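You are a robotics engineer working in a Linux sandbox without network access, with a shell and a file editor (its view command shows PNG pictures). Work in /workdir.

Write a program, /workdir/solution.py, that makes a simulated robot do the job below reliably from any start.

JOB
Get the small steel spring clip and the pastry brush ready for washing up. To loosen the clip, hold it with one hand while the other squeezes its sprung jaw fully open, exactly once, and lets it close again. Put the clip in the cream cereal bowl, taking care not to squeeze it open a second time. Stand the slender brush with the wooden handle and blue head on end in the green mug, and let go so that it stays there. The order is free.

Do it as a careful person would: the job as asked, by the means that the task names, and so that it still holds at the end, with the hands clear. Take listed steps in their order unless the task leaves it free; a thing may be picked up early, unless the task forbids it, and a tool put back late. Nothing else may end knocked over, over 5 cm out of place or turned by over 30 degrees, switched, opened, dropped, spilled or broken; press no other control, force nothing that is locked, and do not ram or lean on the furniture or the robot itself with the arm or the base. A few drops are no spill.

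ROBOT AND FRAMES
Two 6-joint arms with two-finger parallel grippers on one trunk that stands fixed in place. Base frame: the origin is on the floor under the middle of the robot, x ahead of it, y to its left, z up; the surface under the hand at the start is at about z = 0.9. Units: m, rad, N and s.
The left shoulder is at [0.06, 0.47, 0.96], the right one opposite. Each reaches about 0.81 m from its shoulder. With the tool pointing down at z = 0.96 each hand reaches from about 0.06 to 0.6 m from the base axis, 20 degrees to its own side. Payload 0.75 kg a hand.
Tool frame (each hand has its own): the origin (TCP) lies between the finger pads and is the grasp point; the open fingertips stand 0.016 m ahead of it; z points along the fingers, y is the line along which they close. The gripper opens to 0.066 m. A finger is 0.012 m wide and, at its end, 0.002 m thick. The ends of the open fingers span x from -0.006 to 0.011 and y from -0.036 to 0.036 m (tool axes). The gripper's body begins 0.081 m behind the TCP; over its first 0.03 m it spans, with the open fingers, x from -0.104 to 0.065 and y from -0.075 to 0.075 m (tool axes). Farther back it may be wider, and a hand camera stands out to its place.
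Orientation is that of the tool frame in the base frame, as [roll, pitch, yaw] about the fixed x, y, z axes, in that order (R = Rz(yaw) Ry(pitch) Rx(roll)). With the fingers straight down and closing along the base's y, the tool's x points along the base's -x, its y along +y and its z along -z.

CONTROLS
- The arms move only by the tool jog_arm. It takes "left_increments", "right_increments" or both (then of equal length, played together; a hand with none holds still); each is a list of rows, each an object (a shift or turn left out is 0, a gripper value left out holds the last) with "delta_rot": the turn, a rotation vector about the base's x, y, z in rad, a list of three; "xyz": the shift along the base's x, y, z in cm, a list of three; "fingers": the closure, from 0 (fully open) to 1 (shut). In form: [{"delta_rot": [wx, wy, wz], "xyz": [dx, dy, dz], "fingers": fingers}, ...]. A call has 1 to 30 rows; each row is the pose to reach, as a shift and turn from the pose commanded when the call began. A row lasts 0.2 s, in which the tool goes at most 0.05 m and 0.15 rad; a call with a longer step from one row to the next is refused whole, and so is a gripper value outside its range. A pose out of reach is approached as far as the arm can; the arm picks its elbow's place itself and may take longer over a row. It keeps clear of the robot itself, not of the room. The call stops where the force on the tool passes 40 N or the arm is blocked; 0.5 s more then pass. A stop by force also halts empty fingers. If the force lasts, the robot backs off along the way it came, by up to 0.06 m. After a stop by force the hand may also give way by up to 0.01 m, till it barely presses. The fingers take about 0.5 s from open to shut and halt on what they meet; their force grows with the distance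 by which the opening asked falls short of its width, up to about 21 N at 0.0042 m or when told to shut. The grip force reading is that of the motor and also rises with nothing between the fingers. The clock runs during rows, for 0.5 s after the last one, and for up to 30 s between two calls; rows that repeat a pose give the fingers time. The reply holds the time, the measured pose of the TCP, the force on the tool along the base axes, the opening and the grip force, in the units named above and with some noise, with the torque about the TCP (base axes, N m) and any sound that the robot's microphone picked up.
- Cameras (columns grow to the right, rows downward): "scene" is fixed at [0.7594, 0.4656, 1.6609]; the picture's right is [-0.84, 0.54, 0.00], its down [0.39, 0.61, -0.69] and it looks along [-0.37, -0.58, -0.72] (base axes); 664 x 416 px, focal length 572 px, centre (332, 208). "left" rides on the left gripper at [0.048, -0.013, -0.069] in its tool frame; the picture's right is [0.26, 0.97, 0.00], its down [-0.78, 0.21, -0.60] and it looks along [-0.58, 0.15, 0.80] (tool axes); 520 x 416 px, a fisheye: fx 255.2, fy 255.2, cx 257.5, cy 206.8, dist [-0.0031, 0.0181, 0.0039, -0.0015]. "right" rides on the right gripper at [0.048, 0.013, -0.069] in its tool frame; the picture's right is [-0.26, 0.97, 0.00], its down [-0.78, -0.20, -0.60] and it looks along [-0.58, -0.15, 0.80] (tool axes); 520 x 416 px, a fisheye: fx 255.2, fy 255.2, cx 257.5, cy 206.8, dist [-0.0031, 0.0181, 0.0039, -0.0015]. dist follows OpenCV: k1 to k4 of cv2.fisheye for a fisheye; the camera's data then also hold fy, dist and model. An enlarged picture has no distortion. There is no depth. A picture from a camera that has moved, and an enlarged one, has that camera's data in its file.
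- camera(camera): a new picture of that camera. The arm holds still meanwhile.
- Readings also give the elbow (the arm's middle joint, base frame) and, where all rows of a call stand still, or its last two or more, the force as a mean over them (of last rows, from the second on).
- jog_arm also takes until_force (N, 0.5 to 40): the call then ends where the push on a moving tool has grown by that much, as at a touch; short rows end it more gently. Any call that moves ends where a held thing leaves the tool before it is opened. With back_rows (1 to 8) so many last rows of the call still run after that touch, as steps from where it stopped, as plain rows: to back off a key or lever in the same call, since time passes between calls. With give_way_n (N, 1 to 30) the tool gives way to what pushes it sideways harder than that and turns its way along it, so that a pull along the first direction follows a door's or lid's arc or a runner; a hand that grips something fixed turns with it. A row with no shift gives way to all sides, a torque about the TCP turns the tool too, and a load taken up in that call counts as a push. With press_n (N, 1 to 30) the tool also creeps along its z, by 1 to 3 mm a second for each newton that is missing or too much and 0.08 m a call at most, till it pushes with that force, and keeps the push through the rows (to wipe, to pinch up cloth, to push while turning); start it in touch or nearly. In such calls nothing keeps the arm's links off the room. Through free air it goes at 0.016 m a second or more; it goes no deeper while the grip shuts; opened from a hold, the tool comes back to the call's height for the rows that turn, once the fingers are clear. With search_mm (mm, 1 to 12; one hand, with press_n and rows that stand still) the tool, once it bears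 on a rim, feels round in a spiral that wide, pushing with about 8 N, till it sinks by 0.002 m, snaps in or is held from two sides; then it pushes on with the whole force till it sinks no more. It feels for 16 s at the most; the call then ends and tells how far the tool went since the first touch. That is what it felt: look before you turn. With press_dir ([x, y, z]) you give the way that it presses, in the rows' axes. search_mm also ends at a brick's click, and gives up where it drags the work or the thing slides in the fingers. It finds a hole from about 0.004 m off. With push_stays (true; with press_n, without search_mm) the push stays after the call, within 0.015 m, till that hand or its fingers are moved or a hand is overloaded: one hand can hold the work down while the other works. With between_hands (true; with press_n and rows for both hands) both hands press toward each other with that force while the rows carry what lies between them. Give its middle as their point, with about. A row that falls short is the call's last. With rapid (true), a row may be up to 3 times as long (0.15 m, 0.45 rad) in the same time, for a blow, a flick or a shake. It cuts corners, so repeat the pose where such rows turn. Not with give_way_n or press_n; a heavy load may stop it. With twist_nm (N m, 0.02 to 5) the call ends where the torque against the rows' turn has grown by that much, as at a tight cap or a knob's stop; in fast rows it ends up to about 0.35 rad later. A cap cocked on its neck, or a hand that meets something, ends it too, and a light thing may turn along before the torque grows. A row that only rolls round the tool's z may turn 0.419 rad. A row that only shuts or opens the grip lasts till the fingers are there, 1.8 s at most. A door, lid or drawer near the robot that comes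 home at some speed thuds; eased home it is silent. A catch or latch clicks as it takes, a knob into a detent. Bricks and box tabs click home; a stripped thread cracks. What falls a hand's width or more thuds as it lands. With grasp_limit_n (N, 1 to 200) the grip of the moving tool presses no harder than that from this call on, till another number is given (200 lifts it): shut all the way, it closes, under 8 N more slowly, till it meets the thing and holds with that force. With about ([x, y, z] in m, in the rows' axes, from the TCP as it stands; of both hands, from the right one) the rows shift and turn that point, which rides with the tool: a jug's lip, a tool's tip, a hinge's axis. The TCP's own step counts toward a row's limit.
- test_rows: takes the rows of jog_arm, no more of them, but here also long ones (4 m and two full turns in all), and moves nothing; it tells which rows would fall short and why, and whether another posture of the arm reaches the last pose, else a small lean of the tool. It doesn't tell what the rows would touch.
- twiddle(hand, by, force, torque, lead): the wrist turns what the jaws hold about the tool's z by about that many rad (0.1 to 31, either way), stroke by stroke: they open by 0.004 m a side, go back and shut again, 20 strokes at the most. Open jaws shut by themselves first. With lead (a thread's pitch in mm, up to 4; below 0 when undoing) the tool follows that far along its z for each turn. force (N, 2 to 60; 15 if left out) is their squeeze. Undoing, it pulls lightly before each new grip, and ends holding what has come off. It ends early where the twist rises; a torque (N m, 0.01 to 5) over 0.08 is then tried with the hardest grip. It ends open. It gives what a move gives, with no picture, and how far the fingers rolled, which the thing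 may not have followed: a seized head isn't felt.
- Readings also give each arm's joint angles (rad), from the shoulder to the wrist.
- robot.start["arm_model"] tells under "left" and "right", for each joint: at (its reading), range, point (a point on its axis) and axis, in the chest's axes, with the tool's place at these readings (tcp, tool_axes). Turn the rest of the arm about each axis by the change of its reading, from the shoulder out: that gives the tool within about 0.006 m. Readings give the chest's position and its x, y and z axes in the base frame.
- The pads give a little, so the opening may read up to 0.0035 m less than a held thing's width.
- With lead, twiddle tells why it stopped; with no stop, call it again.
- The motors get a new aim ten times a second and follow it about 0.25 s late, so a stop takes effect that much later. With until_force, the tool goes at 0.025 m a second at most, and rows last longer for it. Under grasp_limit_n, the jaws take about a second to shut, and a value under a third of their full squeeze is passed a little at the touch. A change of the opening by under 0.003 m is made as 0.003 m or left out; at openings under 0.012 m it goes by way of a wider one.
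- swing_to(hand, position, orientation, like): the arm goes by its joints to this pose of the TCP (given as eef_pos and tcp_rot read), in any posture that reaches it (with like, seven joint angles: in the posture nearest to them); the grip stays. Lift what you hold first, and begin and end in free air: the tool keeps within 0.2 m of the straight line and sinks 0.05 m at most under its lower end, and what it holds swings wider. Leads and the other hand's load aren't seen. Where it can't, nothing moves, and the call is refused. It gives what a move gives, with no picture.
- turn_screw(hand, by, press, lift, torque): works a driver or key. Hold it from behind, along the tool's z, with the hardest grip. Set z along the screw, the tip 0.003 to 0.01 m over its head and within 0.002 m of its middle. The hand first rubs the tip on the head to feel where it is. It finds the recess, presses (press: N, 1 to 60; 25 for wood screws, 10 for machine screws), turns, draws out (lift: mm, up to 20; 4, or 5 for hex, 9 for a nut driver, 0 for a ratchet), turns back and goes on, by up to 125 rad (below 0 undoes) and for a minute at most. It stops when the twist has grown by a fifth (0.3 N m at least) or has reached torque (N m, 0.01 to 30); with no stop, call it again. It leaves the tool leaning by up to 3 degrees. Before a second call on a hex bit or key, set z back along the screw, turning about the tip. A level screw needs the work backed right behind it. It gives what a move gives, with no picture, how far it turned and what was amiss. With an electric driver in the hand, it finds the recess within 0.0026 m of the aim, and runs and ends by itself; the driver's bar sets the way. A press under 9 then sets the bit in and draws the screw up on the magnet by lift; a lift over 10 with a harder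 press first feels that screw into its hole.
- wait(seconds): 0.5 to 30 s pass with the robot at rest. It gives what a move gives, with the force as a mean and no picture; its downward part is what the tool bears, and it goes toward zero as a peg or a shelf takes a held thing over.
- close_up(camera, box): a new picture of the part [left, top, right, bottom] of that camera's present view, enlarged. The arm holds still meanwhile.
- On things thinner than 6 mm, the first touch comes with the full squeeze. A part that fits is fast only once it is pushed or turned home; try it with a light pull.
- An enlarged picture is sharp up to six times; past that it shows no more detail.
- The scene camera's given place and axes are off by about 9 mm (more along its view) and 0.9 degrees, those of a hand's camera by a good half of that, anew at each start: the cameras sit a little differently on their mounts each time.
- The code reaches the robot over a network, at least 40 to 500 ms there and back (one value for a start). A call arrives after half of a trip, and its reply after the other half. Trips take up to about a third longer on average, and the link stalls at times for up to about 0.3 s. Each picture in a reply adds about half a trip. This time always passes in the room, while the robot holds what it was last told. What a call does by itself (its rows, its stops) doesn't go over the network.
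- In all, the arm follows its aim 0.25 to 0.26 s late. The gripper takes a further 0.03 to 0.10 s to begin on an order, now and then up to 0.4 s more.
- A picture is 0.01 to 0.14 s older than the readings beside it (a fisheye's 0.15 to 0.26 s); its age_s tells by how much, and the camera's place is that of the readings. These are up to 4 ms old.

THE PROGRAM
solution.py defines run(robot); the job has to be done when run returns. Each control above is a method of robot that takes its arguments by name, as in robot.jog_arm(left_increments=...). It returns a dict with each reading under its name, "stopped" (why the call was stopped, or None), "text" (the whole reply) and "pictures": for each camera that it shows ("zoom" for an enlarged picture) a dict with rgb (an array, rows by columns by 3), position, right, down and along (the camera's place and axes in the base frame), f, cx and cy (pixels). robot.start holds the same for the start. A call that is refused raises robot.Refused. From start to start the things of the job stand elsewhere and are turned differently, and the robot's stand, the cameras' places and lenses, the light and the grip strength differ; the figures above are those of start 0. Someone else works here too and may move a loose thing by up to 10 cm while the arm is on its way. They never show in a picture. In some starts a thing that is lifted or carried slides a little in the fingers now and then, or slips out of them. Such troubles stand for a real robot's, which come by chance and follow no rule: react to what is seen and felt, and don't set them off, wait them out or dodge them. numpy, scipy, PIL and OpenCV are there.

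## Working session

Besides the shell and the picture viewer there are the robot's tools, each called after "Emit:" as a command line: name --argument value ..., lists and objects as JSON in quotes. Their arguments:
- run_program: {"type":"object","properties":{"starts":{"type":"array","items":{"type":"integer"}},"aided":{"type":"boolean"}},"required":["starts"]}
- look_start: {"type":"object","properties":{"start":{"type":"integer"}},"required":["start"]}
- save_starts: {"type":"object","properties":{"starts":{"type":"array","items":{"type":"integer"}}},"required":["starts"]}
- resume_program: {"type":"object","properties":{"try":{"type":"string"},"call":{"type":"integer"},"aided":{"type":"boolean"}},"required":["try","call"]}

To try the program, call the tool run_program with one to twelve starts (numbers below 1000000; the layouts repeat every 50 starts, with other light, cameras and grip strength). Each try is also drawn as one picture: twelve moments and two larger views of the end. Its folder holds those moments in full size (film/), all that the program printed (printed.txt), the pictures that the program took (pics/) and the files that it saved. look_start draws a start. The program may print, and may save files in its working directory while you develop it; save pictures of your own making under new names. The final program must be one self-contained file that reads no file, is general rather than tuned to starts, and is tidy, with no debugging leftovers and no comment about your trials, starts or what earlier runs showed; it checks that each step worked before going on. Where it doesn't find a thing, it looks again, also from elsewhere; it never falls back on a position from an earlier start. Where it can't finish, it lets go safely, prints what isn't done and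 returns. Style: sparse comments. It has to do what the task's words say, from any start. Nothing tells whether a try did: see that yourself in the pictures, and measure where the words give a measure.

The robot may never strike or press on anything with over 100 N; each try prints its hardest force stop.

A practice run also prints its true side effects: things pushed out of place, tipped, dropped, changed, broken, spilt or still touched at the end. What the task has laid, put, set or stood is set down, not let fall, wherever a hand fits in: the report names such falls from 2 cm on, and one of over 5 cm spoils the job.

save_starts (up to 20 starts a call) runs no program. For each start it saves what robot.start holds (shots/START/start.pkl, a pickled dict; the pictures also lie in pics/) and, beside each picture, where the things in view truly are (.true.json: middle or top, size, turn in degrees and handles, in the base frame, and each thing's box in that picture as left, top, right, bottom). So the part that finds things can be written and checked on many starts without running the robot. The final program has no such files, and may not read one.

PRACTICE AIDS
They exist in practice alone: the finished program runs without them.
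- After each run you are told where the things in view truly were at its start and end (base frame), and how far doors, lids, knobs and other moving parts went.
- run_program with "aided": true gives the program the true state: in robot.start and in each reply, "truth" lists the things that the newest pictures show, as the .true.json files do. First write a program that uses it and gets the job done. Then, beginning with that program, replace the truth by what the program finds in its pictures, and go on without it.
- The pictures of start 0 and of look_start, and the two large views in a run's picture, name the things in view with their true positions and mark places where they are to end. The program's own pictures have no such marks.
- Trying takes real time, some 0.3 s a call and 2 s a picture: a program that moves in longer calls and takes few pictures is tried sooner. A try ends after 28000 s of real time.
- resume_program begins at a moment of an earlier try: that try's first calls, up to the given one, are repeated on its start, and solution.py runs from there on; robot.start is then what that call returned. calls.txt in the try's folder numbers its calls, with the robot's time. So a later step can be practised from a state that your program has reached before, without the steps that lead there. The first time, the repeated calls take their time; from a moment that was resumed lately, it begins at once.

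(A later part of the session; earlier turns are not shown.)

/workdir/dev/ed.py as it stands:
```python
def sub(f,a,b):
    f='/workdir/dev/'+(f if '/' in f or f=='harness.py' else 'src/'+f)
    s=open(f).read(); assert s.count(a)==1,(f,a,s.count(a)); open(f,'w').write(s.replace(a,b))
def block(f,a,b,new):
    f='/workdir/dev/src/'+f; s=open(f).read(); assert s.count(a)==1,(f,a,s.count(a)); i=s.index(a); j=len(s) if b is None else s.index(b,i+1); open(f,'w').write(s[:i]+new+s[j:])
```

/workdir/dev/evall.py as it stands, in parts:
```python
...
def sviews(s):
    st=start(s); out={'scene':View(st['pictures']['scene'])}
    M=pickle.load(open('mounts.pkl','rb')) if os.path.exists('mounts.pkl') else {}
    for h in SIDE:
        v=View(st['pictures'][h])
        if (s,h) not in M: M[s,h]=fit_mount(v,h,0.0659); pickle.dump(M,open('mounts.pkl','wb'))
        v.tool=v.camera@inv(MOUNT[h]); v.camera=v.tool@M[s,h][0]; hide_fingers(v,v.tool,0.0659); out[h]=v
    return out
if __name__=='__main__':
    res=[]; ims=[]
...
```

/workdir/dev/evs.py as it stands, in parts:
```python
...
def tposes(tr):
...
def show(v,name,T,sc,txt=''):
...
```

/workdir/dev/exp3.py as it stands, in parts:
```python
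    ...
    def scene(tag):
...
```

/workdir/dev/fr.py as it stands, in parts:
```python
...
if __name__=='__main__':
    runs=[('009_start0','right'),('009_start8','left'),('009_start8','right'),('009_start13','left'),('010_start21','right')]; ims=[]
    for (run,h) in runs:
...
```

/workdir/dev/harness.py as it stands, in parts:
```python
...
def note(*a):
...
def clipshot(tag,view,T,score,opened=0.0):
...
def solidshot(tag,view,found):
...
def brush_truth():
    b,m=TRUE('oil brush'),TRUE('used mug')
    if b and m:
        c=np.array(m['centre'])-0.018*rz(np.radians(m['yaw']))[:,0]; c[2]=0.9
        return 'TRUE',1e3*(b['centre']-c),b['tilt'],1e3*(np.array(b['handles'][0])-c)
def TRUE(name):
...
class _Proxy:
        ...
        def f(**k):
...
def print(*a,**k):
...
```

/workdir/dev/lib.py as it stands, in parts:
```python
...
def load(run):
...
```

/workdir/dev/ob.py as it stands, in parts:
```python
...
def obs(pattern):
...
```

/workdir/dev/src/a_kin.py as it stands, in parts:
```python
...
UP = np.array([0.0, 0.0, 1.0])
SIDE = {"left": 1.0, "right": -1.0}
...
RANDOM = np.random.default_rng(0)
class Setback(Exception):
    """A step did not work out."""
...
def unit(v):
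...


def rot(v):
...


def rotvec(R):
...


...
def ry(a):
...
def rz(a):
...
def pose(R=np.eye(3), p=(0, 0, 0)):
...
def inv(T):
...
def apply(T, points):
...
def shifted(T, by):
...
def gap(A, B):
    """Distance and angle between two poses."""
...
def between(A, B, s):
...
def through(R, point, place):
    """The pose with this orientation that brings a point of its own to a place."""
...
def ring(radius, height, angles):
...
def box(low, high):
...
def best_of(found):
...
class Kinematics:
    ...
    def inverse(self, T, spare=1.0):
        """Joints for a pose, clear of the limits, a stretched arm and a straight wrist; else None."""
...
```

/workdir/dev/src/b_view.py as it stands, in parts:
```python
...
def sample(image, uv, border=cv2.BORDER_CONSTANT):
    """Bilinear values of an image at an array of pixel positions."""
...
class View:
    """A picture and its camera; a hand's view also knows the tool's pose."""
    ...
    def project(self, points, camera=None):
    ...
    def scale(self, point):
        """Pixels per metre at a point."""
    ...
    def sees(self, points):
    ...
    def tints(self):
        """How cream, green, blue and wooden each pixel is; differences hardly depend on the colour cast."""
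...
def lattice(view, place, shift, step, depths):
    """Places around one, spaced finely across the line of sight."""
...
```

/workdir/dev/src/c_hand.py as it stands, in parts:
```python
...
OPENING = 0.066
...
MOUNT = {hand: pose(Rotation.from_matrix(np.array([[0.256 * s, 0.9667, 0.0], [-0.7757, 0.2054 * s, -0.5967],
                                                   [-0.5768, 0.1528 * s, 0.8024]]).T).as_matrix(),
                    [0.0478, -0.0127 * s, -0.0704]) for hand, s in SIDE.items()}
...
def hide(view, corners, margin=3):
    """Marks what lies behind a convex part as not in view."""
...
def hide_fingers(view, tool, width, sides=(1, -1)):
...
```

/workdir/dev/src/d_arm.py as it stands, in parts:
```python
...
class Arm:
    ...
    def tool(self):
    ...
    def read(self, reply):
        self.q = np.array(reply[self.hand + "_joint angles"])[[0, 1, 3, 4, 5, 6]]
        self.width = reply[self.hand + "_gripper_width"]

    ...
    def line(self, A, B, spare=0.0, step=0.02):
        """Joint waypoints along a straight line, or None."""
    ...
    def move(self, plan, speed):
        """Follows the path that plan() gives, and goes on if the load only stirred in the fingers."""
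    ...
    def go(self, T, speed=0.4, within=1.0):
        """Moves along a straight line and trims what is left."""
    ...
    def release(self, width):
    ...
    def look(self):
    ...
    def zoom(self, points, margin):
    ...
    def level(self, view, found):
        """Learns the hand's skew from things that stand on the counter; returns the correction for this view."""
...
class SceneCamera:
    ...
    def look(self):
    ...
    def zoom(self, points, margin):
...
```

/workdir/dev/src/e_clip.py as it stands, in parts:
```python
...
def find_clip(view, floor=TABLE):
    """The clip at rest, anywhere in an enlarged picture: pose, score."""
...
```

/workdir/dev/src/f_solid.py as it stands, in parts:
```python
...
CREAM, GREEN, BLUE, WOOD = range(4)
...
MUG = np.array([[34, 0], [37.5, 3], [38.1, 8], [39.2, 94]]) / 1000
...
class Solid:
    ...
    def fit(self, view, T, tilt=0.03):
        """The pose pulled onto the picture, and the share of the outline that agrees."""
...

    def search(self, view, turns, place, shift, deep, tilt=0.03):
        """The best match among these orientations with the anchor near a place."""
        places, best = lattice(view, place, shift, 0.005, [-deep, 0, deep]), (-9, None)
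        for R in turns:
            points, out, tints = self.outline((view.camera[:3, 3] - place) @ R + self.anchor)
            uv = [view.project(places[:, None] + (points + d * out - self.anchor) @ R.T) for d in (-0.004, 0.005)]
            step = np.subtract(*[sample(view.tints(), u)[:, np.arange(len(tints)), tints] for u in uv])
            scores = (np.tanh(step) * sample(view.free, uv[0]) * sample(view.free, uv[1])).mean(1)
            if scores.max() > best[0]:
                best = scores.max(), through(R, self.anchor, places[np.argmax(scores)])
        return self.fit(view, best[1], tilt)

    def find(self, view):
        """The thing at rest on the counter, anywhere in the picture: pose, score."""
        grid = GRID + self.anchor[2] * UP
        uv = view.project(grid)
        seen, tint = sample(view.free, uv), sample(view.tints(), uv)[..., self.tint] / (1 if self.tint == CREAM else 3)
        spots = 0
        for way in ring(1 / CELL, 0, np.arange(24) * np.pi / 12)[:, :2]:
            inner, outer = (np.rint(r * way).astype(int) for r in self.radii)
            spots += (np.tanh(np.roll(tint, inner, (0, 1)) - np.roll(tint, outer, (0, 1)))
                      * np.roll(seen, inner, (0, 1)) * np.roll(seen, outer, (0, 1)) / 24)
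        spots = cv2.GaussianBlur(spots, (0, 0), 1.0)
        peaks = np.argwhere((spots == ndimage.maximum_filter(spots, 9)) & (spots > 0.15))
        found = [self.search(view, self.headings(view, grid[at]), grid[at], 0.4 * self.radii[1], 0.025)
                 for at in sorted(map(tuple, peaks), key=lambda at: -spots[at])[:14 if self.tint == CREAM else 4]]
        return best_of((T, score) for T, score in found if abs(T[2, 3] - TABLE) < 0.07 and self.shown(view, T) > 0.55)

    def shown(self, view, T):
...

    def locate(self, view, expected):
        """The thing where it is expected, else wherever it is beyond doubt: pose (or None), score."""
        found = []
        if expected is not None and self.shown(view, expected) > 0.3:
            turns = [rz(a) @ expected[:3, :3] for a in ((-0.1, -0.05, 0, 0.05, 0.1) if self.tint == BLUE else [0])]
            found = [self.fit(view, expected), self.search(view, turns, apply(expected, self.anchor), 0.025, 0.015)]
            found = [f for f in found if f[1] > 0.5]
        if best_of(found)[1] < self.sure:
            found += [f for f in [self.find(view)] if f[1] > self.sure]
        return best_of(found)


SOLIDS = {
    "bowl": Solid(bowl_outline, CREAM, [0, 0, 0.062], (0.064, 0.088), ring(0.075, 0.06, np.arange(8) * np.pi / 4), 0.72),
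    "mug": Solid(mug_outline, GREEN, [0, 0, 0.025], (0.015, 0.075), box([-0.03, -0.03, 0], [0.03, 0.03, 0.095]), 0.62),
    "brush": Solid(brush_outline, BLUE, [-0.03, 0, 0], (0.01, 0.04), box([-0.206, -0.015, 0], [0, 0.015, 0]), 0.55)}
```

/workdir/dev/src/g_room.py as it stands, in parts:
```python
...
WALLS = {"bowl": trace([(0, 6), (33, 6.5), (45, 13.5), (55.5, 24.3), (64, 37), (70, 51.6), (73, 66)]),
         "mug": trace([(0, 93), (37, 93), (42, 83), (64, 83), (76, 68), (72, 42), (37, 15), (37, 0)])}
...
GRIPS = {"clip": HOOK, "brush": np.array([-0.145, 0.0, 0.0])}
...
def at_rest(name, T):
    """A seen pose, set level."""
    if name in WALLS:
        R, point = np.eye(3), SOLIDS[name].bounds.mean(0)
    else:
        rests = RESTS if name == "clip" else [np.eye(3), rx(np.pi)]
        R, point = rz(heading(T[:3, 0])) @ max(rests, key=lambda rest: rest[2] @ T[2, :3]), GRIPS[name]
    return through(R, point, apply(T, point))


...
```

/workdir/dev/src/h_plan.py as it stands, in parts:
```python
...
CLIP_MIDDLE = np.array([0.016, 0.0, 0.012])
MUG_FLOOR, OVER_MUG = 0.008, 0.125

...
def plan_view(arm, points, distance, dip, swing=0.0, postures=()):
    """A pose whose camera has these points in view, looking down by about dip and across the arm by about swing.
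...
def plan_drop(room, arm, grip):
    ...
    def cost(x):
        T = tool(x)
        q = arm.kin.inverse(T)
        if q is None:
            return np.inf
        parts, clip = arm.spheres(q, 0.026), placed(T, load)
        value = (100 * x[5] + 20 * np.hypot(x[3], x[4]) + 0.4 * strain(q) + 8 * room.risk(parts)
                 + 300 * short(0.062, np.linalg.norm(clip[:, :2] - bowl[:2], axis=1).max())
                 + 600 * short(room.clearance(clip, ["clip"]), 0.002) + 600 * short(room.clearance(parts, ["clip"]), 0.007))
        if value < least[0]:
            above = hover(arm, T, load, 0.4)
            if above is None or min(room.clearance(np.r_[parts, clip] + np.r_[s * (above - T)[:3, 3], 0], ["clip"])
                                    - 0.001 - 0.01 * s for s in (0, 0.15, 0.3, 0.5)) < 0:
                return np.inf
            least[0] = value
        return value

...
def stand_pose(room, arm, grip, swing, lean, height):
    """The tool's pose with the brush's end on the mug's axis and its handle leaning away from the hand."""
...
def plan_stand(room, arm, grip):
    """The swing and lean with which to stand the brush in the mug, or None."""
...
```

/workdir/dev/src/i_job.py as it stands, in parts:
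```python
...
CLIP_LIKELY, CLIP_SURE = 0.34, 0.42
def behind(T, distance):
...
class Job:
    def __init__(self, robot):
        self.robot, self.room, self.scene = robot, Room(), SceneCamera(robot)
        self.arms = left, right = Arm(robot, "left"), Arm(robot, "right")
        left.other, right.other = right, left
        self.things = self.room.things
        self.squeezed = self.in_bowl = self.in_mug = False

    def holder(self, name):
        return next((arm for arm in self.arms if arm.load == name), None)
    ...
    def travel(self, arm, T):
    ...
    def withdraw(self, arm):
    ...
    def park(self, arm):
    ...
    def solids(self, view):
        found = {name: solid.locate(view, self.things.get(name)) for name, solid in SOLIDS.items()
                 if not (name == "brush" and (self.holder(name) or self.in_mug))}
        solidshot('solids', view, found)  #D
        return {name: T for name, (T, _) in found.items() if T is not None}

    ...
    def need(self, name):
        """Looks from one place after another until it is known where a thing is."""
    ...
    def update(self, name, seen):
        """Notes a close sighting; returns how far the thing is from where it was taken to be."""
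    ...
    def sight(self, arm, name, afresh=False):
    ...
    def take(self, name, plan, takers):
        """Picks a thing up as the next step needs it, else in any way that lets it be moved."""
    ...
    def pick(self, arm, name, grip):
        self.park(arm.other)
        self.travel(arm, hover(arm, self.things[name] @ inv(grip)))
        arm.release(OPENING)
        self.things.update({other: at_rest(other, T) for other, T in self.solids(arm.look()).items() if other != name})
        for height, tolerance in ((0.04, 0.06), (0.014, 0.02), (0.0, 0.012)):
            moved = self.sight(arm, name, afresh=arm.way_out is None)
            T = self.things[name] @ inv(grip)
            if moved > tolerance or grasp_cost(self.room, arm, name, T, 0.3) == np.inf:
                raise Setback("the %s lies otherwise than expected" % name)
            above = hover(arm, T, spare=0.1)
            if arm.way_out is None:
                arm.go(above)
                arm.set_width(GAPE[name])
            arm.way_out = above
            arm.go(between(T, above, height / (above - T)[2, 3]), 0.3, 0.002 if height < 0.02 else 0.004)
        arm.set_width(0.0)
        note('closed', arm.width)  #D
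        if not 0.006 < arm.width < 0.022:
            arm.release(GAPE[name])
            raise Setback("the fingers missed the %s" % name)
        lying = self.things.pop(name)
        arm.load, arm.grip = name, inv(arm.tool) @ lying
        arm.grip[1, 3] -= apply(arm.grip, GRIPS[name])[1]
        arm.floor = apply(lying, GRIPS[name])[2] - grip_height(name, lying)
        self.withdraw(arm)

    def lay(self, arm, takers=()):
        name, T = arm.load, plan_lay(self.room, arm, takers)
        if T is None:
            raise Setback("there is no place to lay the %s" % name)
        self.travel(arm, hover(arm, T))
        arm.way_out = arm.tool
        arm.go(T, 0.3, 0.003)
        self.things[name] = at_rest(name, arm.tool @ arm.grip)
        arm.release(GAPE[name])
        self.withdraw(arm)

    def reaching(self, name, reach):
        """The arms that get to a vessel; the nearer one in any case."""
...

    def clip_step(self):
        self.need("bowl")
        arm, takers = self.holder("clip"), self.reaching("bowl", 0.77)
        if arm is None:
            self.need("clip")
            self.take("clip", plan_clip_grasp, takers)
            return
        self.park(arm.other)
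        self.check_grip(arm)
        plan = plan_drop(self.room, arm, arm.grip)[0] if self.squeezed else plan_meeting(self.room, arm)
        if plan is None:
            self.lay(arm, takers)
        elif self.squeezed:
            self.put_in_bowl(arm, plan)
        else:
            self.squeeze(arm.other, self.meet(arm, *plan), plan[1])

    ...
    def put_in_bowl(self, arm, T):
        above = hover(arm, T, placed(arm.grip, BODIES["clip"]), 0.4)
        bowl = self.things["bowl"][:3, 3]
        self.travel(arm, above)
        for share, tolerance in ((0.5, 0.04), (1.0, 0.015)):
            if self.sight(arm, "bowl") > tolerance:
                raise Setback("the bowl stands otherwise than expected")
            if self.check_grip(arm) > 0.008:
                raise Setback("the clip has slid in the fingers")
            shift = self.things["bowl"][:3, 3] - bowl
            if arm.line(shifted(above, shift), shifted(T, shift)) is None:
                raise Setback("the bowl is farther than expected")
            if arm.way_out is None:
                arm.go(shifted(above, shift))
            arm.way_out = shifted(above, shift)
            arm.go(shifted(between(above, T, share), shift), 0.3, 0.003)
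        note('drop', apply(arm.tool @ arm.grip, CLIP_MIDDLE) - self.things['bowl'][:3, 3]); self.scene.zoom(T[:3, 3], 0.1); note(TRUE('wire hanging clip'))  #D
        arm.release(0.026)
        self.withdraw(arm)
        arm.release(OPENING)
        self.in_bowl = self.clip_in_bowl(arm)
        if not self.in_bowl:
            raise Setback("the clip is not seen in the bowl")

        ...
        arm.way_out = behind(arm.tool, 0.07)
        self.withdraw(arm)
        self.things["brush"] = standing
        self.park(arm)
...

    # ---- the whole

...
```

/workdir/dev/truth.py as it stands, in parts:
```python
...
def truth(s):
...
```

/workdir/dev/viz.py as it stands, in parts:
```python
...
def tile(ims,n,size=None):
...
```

View /workdir/dev/v.png

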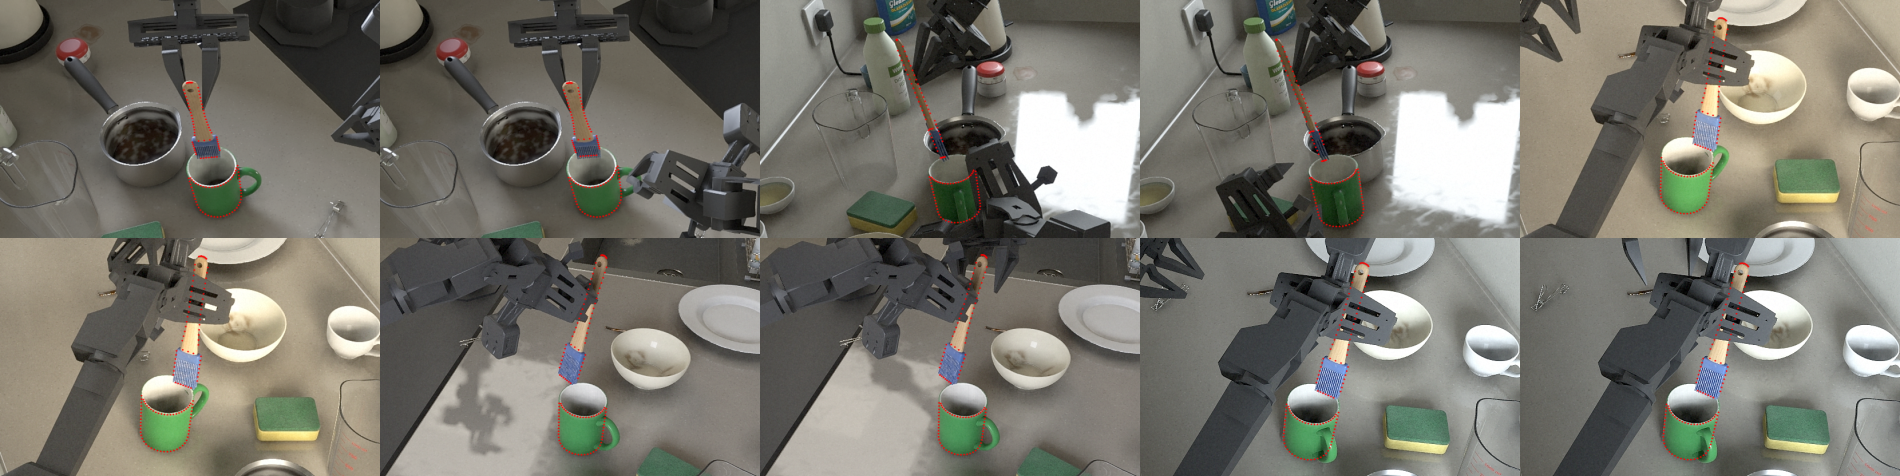

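```bash
cd /workdir/dev && export OMP_NUM_THREADS=1 OPENBLAS_NUM_THREADS=1 && cat > t3.py <<'E'
from ob import *
so=SOLIDS['brush']; ims=[]; G=GRIPS['brush']
for o in list(obs('010*'))[::2]:
  for k in ('own','own0'):
    v=o[k]; E=v.tool@inv(o['tool'])@o['B']; t0=time.time()
    fs=[so.fit(v,E@through(ry(a),G,G+[d,0,0]),0.1) for a in np.arange(-0.9,0.91,0.15) for d in (-0.012,0,0.012)]
    T,s=best_of(fs); D=inv(E)@T; T0,s0=so.fit(v,E,0.1); D0=inv(E)@T0
    print(o['s'],'%.2f'%s,1e3*(apply(D,G)-G),np.degrees(rotvec(D[:3,:3])),'| %.2f'%s0,1e3*(apply(D0,G)-G),np.degrees(rotvec(D0[:3,:3])),np.array([f[1] for f in fs]).reshape(-1,3).max(1),'%.1fs'%(time.time()-t0))
    im=show(v,'brush',T,s); im[cv2.morphologyEx((v.free>0.5).astype(np.uint8),cv2.MORPH_GRADIENT,np.ones((2,2)))>0]=(160,90,0); ims.append(im)
cv2.imwrite('v.png',tile(ims[::2],3))
E
python t3.py
```

```text
13 0.72 [-6.65  0.47 -3.84] [ 1.32 -2.43  0.32] | 0.69 [-3.49  0.24 -3.69] [0.04 1.16 0.47] [0.2  0.37 0.47 0.56 0.6  0.72 0.69 0.66 0.64 0.33 0.21 0.14 0.17] 0.8s
13 0.75 [-6.69  0.43 -2.55] [ 0.73 -3.57  0.27] | 0.69 [-6.33 -0.    1.21] [ 2.52 -6.47  0.4 ] [0.46 0.44 0.56 0.63 0.61 0.75 0.69 0.66 0.67 0.31 0.24 0.18 0.19] 0.8s
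2 0.74 [ 4.06  1.15 -8.04] [  2.67 -16.75  -3.87] | 0.73 [-3.12  0.23 -4.3 ] [ 0.25  1.64 -0.56] [0.58 0.65 0.72 0.71 0.74 0.72 0.73 0.73 0.73 0.21 0.21 0.21 0.19] 0.6s
2 0.73 [-3.87  0.18 -3.67] [ 0.    1.48 -0.64] | 0.73 [-3.87  0.18 -3.67] [ 0.    1.48 -0.64] [0.5  0.63 0.67 0.72 0.71 0.72 0.73 0.73 0.73 0.22 0.2  0.18 0.13] 0.5s
26 0.52 [ 18.31   1.53 -11.7 ] [-0.4   8.63 -0.08] | 0.44 [ 2.28 -0.76  5.5 ] [ 0.19  0.36 -0.44] [0.35 0.37 0.34 0.35 0.38 0.46 0.45 0.52 0.27 0.2  0.21 0.22 0.18] 0.6s
26 0.57 [18.31  1.39 -7.67] [ 0.04 17.11  0.84] | 0.14 [-5.05 -2.32 12.52] [-0.3  -0.42  1.89] [0.36 0.39 0.39 0.37 0.38 0.27 0.19 0.3  0.57 0.2  0.18 0.21 0.21] 0.8s
31 0.87 [-1.    0.79 -2.02] [-1.9  -4.53  0.68] | 0.39 [-1.43  0.01 -4.72] [-4.42  0.19 -0.63] [0.6  0.4  0.59 0.66 0.77 0.87 0.81 0.39 0.22 0.19 0.04 0.04 0.13] 0.6s
31 0.84 [-0.66  1.1  -1.26] [-2.42 -4.67  0.9 ] | 0.39 [-1.09  0.15 -4.63] [-3.5   0.49 -0.47] [0.34 0.63 0.65 0.71 0.77 0.84 0.81 0.35 0.24 0.2  0.02 0.08 0.13] 0.8s
42 0.75 [ 4.29  0.62 -5.77] [-0.15 -9.26  0.47] | 0.75 [-1.83  0.08 -4.44] [-1.2  -0.47  1.99] [0.39 0.65 0.63 0.65 0.71 0.75 0.75 0.25 0.25 0.22 0.21 0.16 0.18] 0.7s
42 0.78 [ 0.86  0.62 -6.22] [ 0.37 -7.99  0.64] | 0.77 [-3.23  0.27 -5.6 ] [ 0.01 -0.59  1.97] [0.49 0.58 0.64 0.69 0.74 0.78 0.77 0.3  0.21 0.21 0.2  0.15 0.16] 0.5s
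```

View /workdir/dev/v.png

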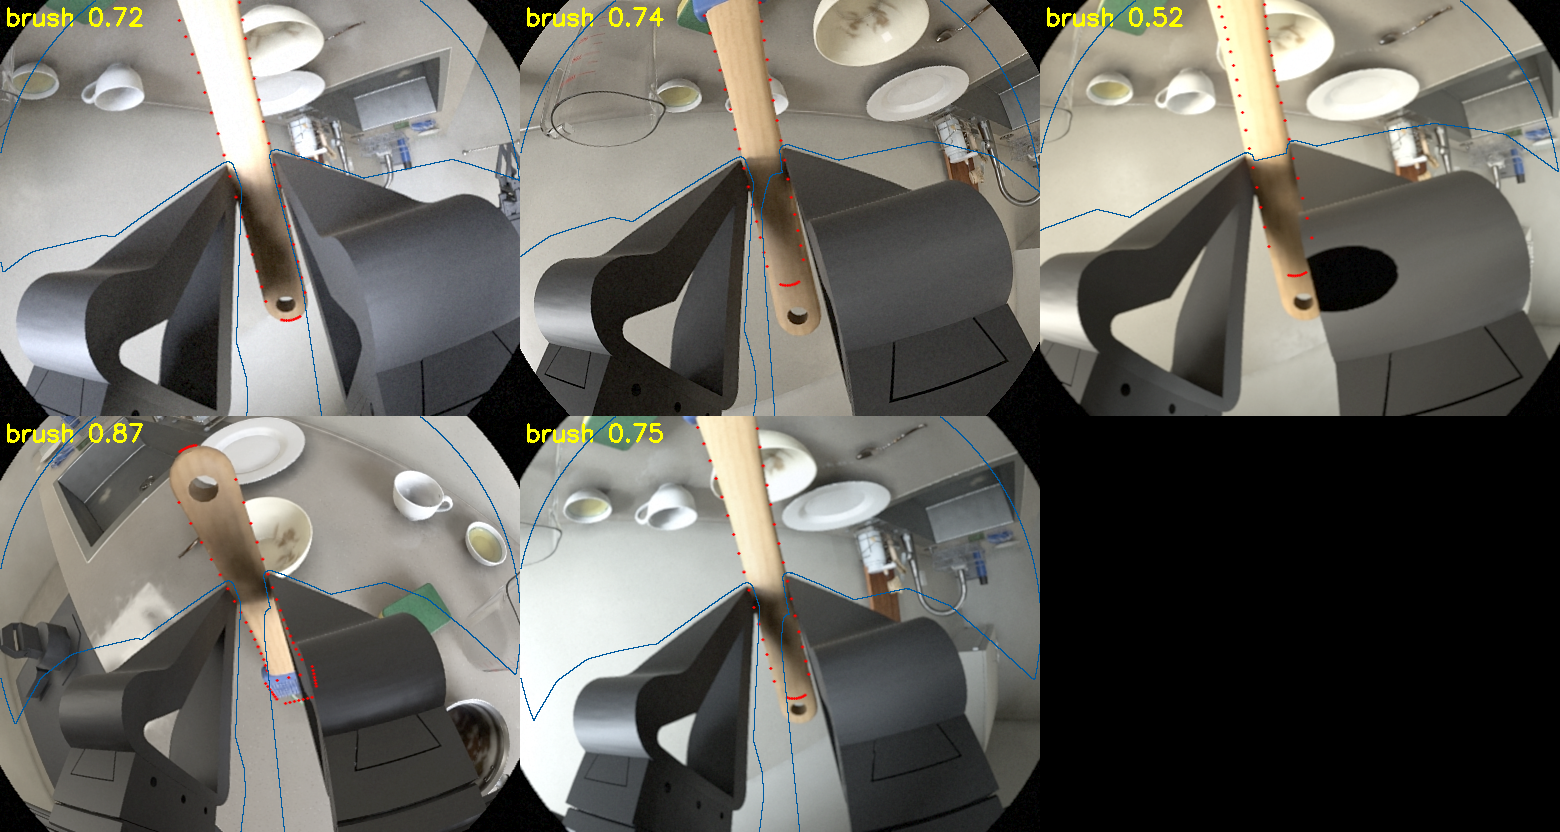

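```bash
cd /workdir/dev && export OMP_NUM_THREADS=1 OPENBLAS_NUM_THREADS=1 && cat > fp.py <<'E'
from evall import *
def allviews():
    for s in range(50):
        P=tposes(truth(s))
        for c,v in sviews(s).items(): yield s,c,v,P
    for run in ('009_start0','009_start8','009_start13','010_start21','010_start0'):
        st,log=load(run); s=int(run.split('start')[1]); P=tposes(truth(s)); M=pickle.load(open('mounts.pkl','rb')); last=[]
        for i,(n,k,r) in enumerate(log):
            if n=='camera':
                h=k['camera']; v=View(pic(r))
                if any(gap(v.camera,c)[0]<0.03 for c in last): continue
                last.append(v.camera)
                if h!='scene': v.tool=v.camera@inv(MOUNT[h]); v.camera=v.tool@M[s,h][0]; hide_fingers(v,v.tool,r.get(h+'_gripper_width',0.066))
                P=dict(P); P.update(tposes({t['name']:t for t in r['truth']}))
                yield s,'%s%d'%(h[0],i+1),v,P
if __name__=='__main__':
    name=sys.argv[1]; so=SOLIDS[name]; ims=[]; R=[]
    for s,c,v,P in allviews():
        T,sc=so.find(v); m=so.bounds.mean(0)
        if T is None or name not in P or sc<0.5: continue
        ok=np.linalg.norm(apply(T,m)-apply(P[name],m))<0.09
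        a=np.arange(24)*np.pi/12; i,o=[np.median(sample(v.tints(),v.project(p))[v.sees(p)],0) for p in (apply(T,ring(0.062,0.062,a)),apply(T,ring(0.095,0.062,a)))]
        R.append((ok,sc,T[2,3]-0.9,*(i-o),v.scale(T[:3,3]),np.degrees(np.arccos(T[2,2]))))
        if not ok: print(s,c,np.array(R[-1]),T[:3,3]); ims.append(show(v,name,T,sc,'%d %s'%(s,c)))
    R=np.array(R); print(len(R),'true quantiles\n',np.quantile(R[R[:,0]>0],[0,0.02,0.1,0.5,0.9,0.98,1],axis=0))
    if ims: cv2.imwrite('v_%s.png'%name,tile([cv2.resize(i,None,fx=0.55,fy=0.55,interpolation=cv2.INTER_AREA) for i in ims[:25]],5))
E
(python fp.py bowl > o1.txt 2>&1 &) ; python fp.py brush; python fp.py mug; sleep 20; cat o1.txt
```

```text
0 l87 [  0.     0.55   0.01  -0.39   0.82   0.38  -0.63 275.08   4.12] [ 0.76 -0.66  0.91]
13 l90 [  0.     0.68   0.02   0.51  -0.     0.08  -0.13 370.01   2.74] [ 0.75 -0.37  0.92]
13 r108 [  0.     0.66   0.01   0.69  -0.03  -0.27   0.41 607.01   1.73] [0.51 0.12 0.91]
13 r162 [  0.     0.65  -0.01   1.14  -0.05  -0.23   0.35 513.     0.12] [0.52 0.17 0.89]
140 true quantiles
 [[   1.      0.55   -0.03     nan     nan     nan     nan  356.47    0.03]
 [   1.      0.67   -0.02     nan     nan     nan     nan  405.91    0.1 ]
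 [   1.      0.78    0.       nan     nan     nan     nan  490.89    0.33]
 [   1.      0.96    0.01     nan     nan     nan     nan  640.69    0.8 ]
 [   1.      0.99    0.03     nan     nan     nan     nan  816.42    2.34]
 [   1.      1.      0.05     nan     nan     nan     nan 1302.07    3.06]
 [   1.      1.      0.05     nan     nan     nan     nan 1410.18    3.83]]
113 true quantiles
 [[   1.      0.75   -0.05   -2.66   -0.25   -0.21   -0.95  335.06    0.03]
 [   1.      0.8    -0.04   -2.45   -0.03   -0.09   -0.56  412.43    0.11]
 [   1.      0.86   -0.03   -1.53    0.03   -0.02   -0.35  491.62    0.57]
 [   1.      0.92   -0.01   -0.39    0.15    0.05   -0.13  574.      1.45]
 [   1.      0.98    0.      0.24    0.34    0.19    0.01  670.81    3.52]
 [   1.      1.      0.01    0.89    0.59    0.31    0.14  904.44    4.22]
 [   1.      1.      0.01    2.18    3.61    0.38    0.19 1117.66    8.67]]
numpy/_core/fromnumeric.py:3860: RuntimeWarning: Mean of empty slice.
  return _methods._mean(a, axis=axis, dtype=dtype,
numpy/_core/_methods.py:136: RuntimeWarning: invalid value encountered in divide
  ret = um.true_divide(
```

```bash
cd /workdir/dev && sleep 30; cat o1.txt; python -c "
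import cv2
from viz import tile
cv2.imwrite('v.png',tile([cv2.imread('v_bowl.png'),cv2.imread('v_brush.png')],1))"
```

```text
6 left [  0.     0.64   0.03   2.94   0.09   0.34  -0.53 497.4    6.23] [0.67 0.36 0.93]
39 left [  0.     0.53   0.02   1.17   0.07   0.28  -0.42 460.36   4.37] [0.73 0.34 0.92]
40 left [  0.     0.54   0.02   1.52   0.02   0.12  -0.17 434.66   6.08] [0.74 0.3  0.92]
41 right [  0.     0.53  -0.     0.07  -0.05  -0.05   0.08 479.48   1.58] [ 0.66 -0.52  0.9 ]
47 left [  0.     0.66   0.04   2.34   0.02   0.19  -0.28 511.12   5.04] [0.65 0.4  0.94]
49 left [  0.     0.62   0.02   1.03  -0.02   0.33  -0.48 480.5    3.86] [0.67 0.36 0.92]
0 l110 [  0.     0.54   0.01   1.13   0.01   0.09  -0.14 365.79   5.16] [0.77 0.43 0.91]
0 l128 [  0.     0.58   0.     0.36  -0.02   0.1   -0.14 313.52   1.37] [ 0.64 -0.44  0.9 ]
13 l90 [  0.     0.51   0.02   0.13   0.11  -0.06   0.05 475.19   1.86] [ 0.58 -0.3   0.92]
21 l4 [  0.     0.63   0.01   1.1    0.04   0.41  -0.62 502.68   6.42] [0.7  0.34 0.91]
141 true quantiles
 [[   1.      0.53   -0.02   -0.15   -0.08   -0.68   -1.13  377.9     0.15]
 [   1.      0.57   -0.02    0.13   -0.02   -0.62   -0.34  392.32    0.16]
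 [   1.      0.73   -0.01    0.84    0.04   -0.49   -0.07  451.44    0.34]
 [   1.      0.93    0.      1.97    0.1    -0.21    0.31  533.73    1.06]
 [   1.      1.      0.02    2.77    0.18    0.03    0.72  708.01    2.49]
 [   1.      1.      0.03    3.19    0.27    0.21    0.92  925.03    3.24]
 [   1.      1.      0.03    5.02    0.6     0.69    1.02 1130.5     4.11]]
```

View /workdir/dev/v.png

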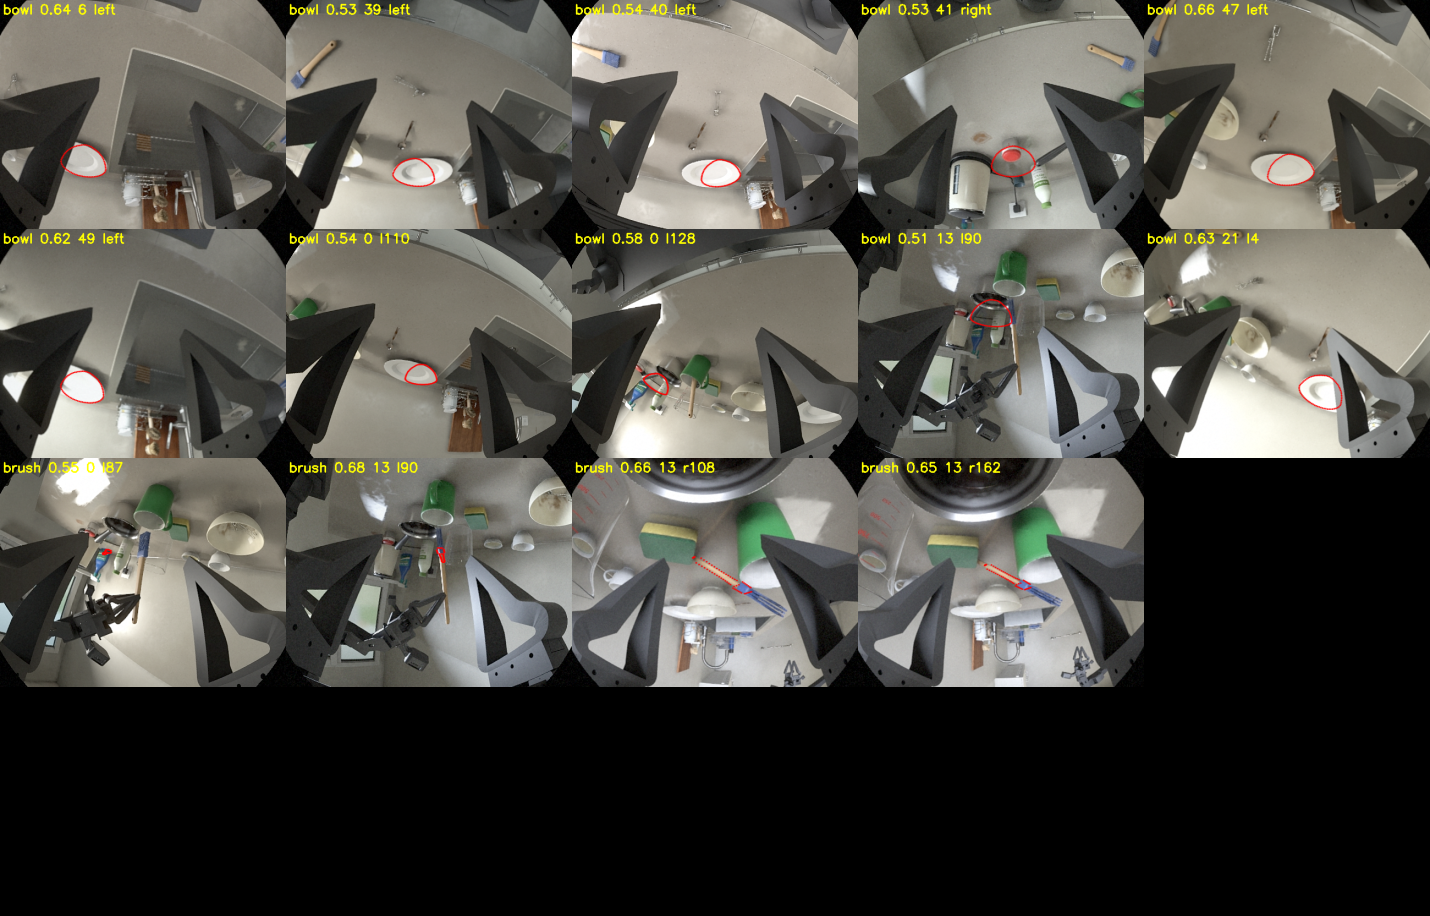

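```bash
cd /workdir/dev && export OMP_NUM_THREADS=1 OPENBLAS_NUM_THREADS=1 && python - <<'E'
from ed import *
sub('f_solid.py','np.pi / 4), 0.72)','np.pi / 4), 0.78)')
sub('f_solid.py','0.095]), 0.62)','0.095]), 0.7)')
sub('f_solid.py','0.015, 0]), 0.55)','0.015, 0]), 0.72)')
block('f_solid.py','    def locate','SOLIDS = {','''    def locate(self, view, expected):
        """The thing where it is expected, else nearby if beyond doubt: pose (or None), score."""
        found, middle = [], self.bounds.mean(0)
        if expected is not None and self.shown(view, expected) > 0.3:
            turns = [rz(a) @ expected[:3, :3] for a in ((-0.1, -0.05, 0, 0.05, 0.1) if self.tint == BLUE else [0])]
            found = [self.fit(view, expected), self.search(view, turns, apply(expected, self.anchor), 0.025, 0.015)]
            found = [f for f in found if f[1] > 0.55]
        if best_of(found)[1] < self.sure:
            T, score = self.find(view)
            if score > self.sure and (expected is None or np.linalg.norm(apply(T - expected, middle)) < 0.17):
                return T, score
        return best_of(found)


''')
sub('g_room.py','R, point = np.eye(3), SOLIDS[name].bounds.mean(0)','R, point = np.eye(3), WALLS[name][:, 1].max() * UP')
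block('d_arm.py','    def go(','        note(','''    def go(self, T, speed=0.4, within=1.0, trims=3):
        """Moves along a straight line and trims what is left."""
        for _ in range(1 + trims):
            self.move(lambda: self.line(self.tool, T), speed)
            if gap(self.tool, T)[0] < within:
                break
''')
sub('h_plan.py','MUG_FLOOR, OVER_MUG = 0.008, 0.125','MUG_FLOOR, OVER_MUG = 0.012, 0.125')
sub('h_plan.py','["clip"]), 0.002) + 600','["clip"]), 0.004) + 600')
sub('i_job.py','0.3, 0.002 if height < 0.02 else 0.004)','0.3, 0.002 + height / 20, 3 if height else 1)')
sub('i_job.py','        arm.go(T, 0.3, 0.003)\n','        arm.go(shifted(T, 0.015 * UP), 0.3, 0.003)\n        arm.go(shifted(T, 0.002 * UP), 0.2)\n')
block('i_job.py','    def clip_step','        self.park(arm.other)\n        self.check_grip','''    def clip_step(self):
        self.need("bowl")
        arm, takers = self.holder("clip"), self.reaching("bowl", 0.77)
        if arm is None:
            self.in_bowl = self.squeezed and "clip" not in self.things and self.clip_in_bowl()
            if not self.in_bowl:
                self.need("clip")
                self.take("clip", plan_clip_grasp, takers)
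            return
''')
block('i_job.py','            arm.go(shifted(between(above, T, share), shift)','    # ---- the whole','''            arm.go(shifted(between(above, T, share), shift), 0.3, 0.003 if share < 1 else 1.0)
        note('drop', apply(arm.tool @ arm.grip, CLIP_MIDDLE) - self.things['bowl'][:3, 3]); self.scene.zoom(T[:3, 3], 0.1); note(TRUE('wire hanging clip'))  #D
        arm.release(0.026)
        self.withdraw(arm)
        arm.release(OPENING)

    def clip_in_bowl(self):
        arm = min(self.arms, key=lambda arm: gap(arm.tool, self.things["bowl"])[0])
        self.park(arm.other)
        for swing in (0.0, 0.7, -0.7):
            inside = apply(self.things["bowl"], ring(0.055, 0.025, np.arange(6)))
            self.travel(arm, plan_view(arm, inside, 0.24, 1.1, swing))
            self.sight(arm, "bowl")
            view = arm.zoom(inside, 0.015)
            T, score = find_clip(view, self.things["bowl"][2, 3] + 0.012)
            clipshot('inbowl', view, T, score)  #D
            if score > CLIP_LIKELY - 0.06 and np.linalg.norm(apply(T, CLIP_MIDDLE) - inside.mean(0)) < 0.06:
                return True
        return False

    # ---- the brush

    def brush_step(self):
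        self.need("mug")
        arm = self.holder("brush")
        if arm is None:
            self.in_mug = self.witness is not None and self.brush_in_mug(self.witness)
            if not self.in_mug:
                self.need("brush")
                self.take("brush", plan_brush_grasp, self.arms)
            return
        stance = plan_stand(self.room, arm, arm.grip)
        if stance is None:
            self.lay(arm, self.reaching("mug", 0.0))
        else:
            self.stand_in_mug(arm, stance)

    def close_mug(self, eye):
        view = eye.zoom(apply(self.things["mug"], SOLIDS["mug"].bounds), 0.06 if eye is self.scene else 0.03)
        T, score = SOLIDS["mug"].locate(view, self.things["mug"])
        solidshot('mug', view, {'mug': (T, score)})  #D
        return None if T is None else at_rest("mug", T)

    def hanging(self, eye, arm, slide):
        """One camera's sight of the held brush, which may have turned in the fingers:
        its pose from the mug (or None), and the line of sight."""
        mug, solid = self.close_mug(eye), SOLIDS["brush"]
        if mug is None:
            return None, None
        expected = mug @ inv(self.things["mug"]) @ arm.tool @ arm.grip
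        view = eye.zoom(apply(expected, solid.bounds), 0.03 + 0.05 * slide)
        turns = [rot(b * view.camera[:3, 2]) @ expected[:3, :3] @ ry(a)
                 for a in np.linspace(-slide, slide, 2 * int(slide / 0.07) + 1) for b in (-0.04, 0, 0.04)]
        T, score = solid.search(view, turns, apply(expected, GRIPS["brush"]), 0.04, 0.015, 0.02, GRIPS["brush"])
        solidshot('watch', view, {'brush': (T, score)})  #D
        return (inv(mug) @ T if score > 0.45 else None), unit(T[:3, 3] - view.camera[:3, 3])

    def watch(self, arm):
        """Brings the brush's grip and the mug's place into line with what the other hand and the scene camera see."""
        def adopt(seen):
            self.things["mug"] = pose(p=apply(arm.tool @ arm.grip - seen, GRIPS["brush"]))
            arm.grip = inv(arm.tool) @ self.things["mug"] @ seen

        if self.sight(arm.other, "mug") > 0.05:
            raise Setback("the mug stands otherwise than expected")
        seen, ray = self.hanging(arm.other, arm, 0.6)
        if seen is None:
            raise Setback("the %s hand does not see the brush" % arm.other.hand)
        note('watch', 1e3 * seen[:3, 3], np.degrees(rotvec((arm.tool @ arm.grip)[:3, :3].T @ seen[:3, :3])), brush_truth())  #D
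        adopt(seen)
        second, other_ray = self.hanging(self.scene, arm, 0.15)
        if second is not None:
            across, miss = np.cross(ray, other_ray), np.cross((second - seen)[:3, 3], other_ray)
            further = across @ miss / (across @ across + 0.15)
            note('scene', 1e3 * further, 1e3 * np.linalg.norm(miss - further * across), 1e3 * (seen[:3, 3] + further * ray))  #D
            if np.linalg.norm(miss - further * across) < 0.008 and abs(further) < 0.025:
                adopt(shifted(seen, further * ray))

    def stand_in_mug(self, arm, stance):
        def aim(height):
            return stand_pose(self.room, arm, arm.grip, *stance, height)

        eye, mug = arm.other, self.things["mug"][:3, 3]
        postures = [arm.kin.inverse(T, 0) for T in (aim(OVER_MUG), aim(MUG_FLOOR), behind(aim(MUG_FLOOR), 0.07))]
        self.park(eye)
        self.travel(arm, aim(OVER_MUG + 0.015))
        column = mug + np.concatenate([ring(0.035, z, np.arange(6)) for z in np.arange(0, 0.34, 0.04)])
        swing = RANDOM.uniform(-0.8, -0.3) * SIDE[eye.hand]
        self.travel(eye, plan_view(eye, column, 0.28, 0.35, swing, postures))
        self.witness, view = eye, eye.look()
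        eye.level(view, self.solids(view))
        for _ in range(5):
            self.watch(arm)
            if gap(arm.tool, aim(OVER_MUG - 0.008))[0] < 0.007 and gap(arm.tool, aim(0))[1] < 0.08:
                break
            arm.go(aim(OVER_MUG - 0.008), 0.3, 0.003)
        else:
            raise Setback("the brush does not come to rest over the mug")
        arm.way_out = aim(OVER_MUG - 0.008)
        arm.go(aim(OVER_MUG - 0.018), 0.3, 0.003, 1)
        arm.go(aim(MUG_FLOOR), 0.3)
        self.scene.zoom(mug + 0.1 * UP, 0.13); note('low', brush_truth())  #D
        self.things["brush"] = arm.tool @ arm.grip
        arm.release(0.045)
        arm.way_out = behind(arm.tool, 0.07)
        self.park(arm)

    def brush_in_mug(self, eye):
        """Looks for the handle rising out of the mug."""
        solid = SOLIDS["brush"]
        turns = [rz(a) @ ry(lean) @ rz(spin) @ ry(np.pi / 2)
                 for a in np.arange(0, 6.2, 0.2) for lean in (0.25, 0.4, 0.55) for spin in (0.0, 0.8, -0.8)]
        self.sight(eye, "mug")
        for camera in (eye, self.scene):
            mug = self.close_mug(camera)
            if mug is None:
                continue
            view = camera.zoom(apply(mug, box([-0.06, -0.06, 0.07], [0.06, 0.06, 0.2])), 0.03)
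            hide(view, apply(mug, np.concatenate([ring(r, z, np.arange(0, 6.2, 0.4)) for r, z in MUG])), 0)
            T, score = solid.search(view, turns, apply(mug, 0.037 * UP), 0.02, 0.015, 0.06)
            solidshot('stood', view, {'brush': (T, score)}); note('stood', score, 1e3 * (T - mug)[:3, 3], T[:3, 0], brush_truth())  #D
            if score > 0.55 and gap(T, mug)[0] < 0.05:
                self.things["brush"] = self.things["mug"] @ inv(mug) @ T
                return True
        self.witness = None
        self.things.pop("brush", None)
        return False

''')
sub('i_job.py','        self.squeezed = self.in_bowl = self.in_mug = False\n','        self.squeezed = self.in_bowl = self.in_mug = False\n        self.witness = None  # the hand that watches the mug, once the brush may be in it\n')
sub('i_job.py','(self.holder(name) or self.in_mug)','(self.holder(name) or self.witness)')
block('f_solid.py','    def search','    def find','''    def search(self, view, turns, place, shift, deep, tilt=0.03, anchor=None):
        """The best match among these orientations with the anchor near a place."""
        anchor = self.anchor if anchor is None else anchor
        places, best = lattice(view, place, shift, 0.005, [-deep, 0, deep]), (-9, None)
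        for R in turns:
            points, out, tints = self.outline((view.camera[:3, 3] - place) @ R + anchor)
            uv = [view.project(places[:, None] + (points + d * out - anchor) @ R.T) for d in (-0.004, 0.005)]
            step = np.subtract(*[sample(view.tints(), u)[:, np.arange(len(tints)), tints] for u in uv])
            scores = (np.tanh(step) * sample(view.free, uv[0]) * sample(view.free, uv[1])).mean(1)
            if scores.max() > best[0]:
                best = scores.max(), through(R, anchor, places[np.argmax(scores)])
        return self.fit(view, best[1], tilt)

''')
sub('harness.py',"return 'TRUE',1e3*(b['centre']-c),b['tilt'],1e3*(np.array(b['handles'][0])-c)","return 'TRUE tip',1e3*(b['centre']+0.103*unit(np.array(b['centre'])-b['handles'][0])-c),b['tilt'],b['foot_top_z']")
E
python build.py
```

```text
1782 lines
```

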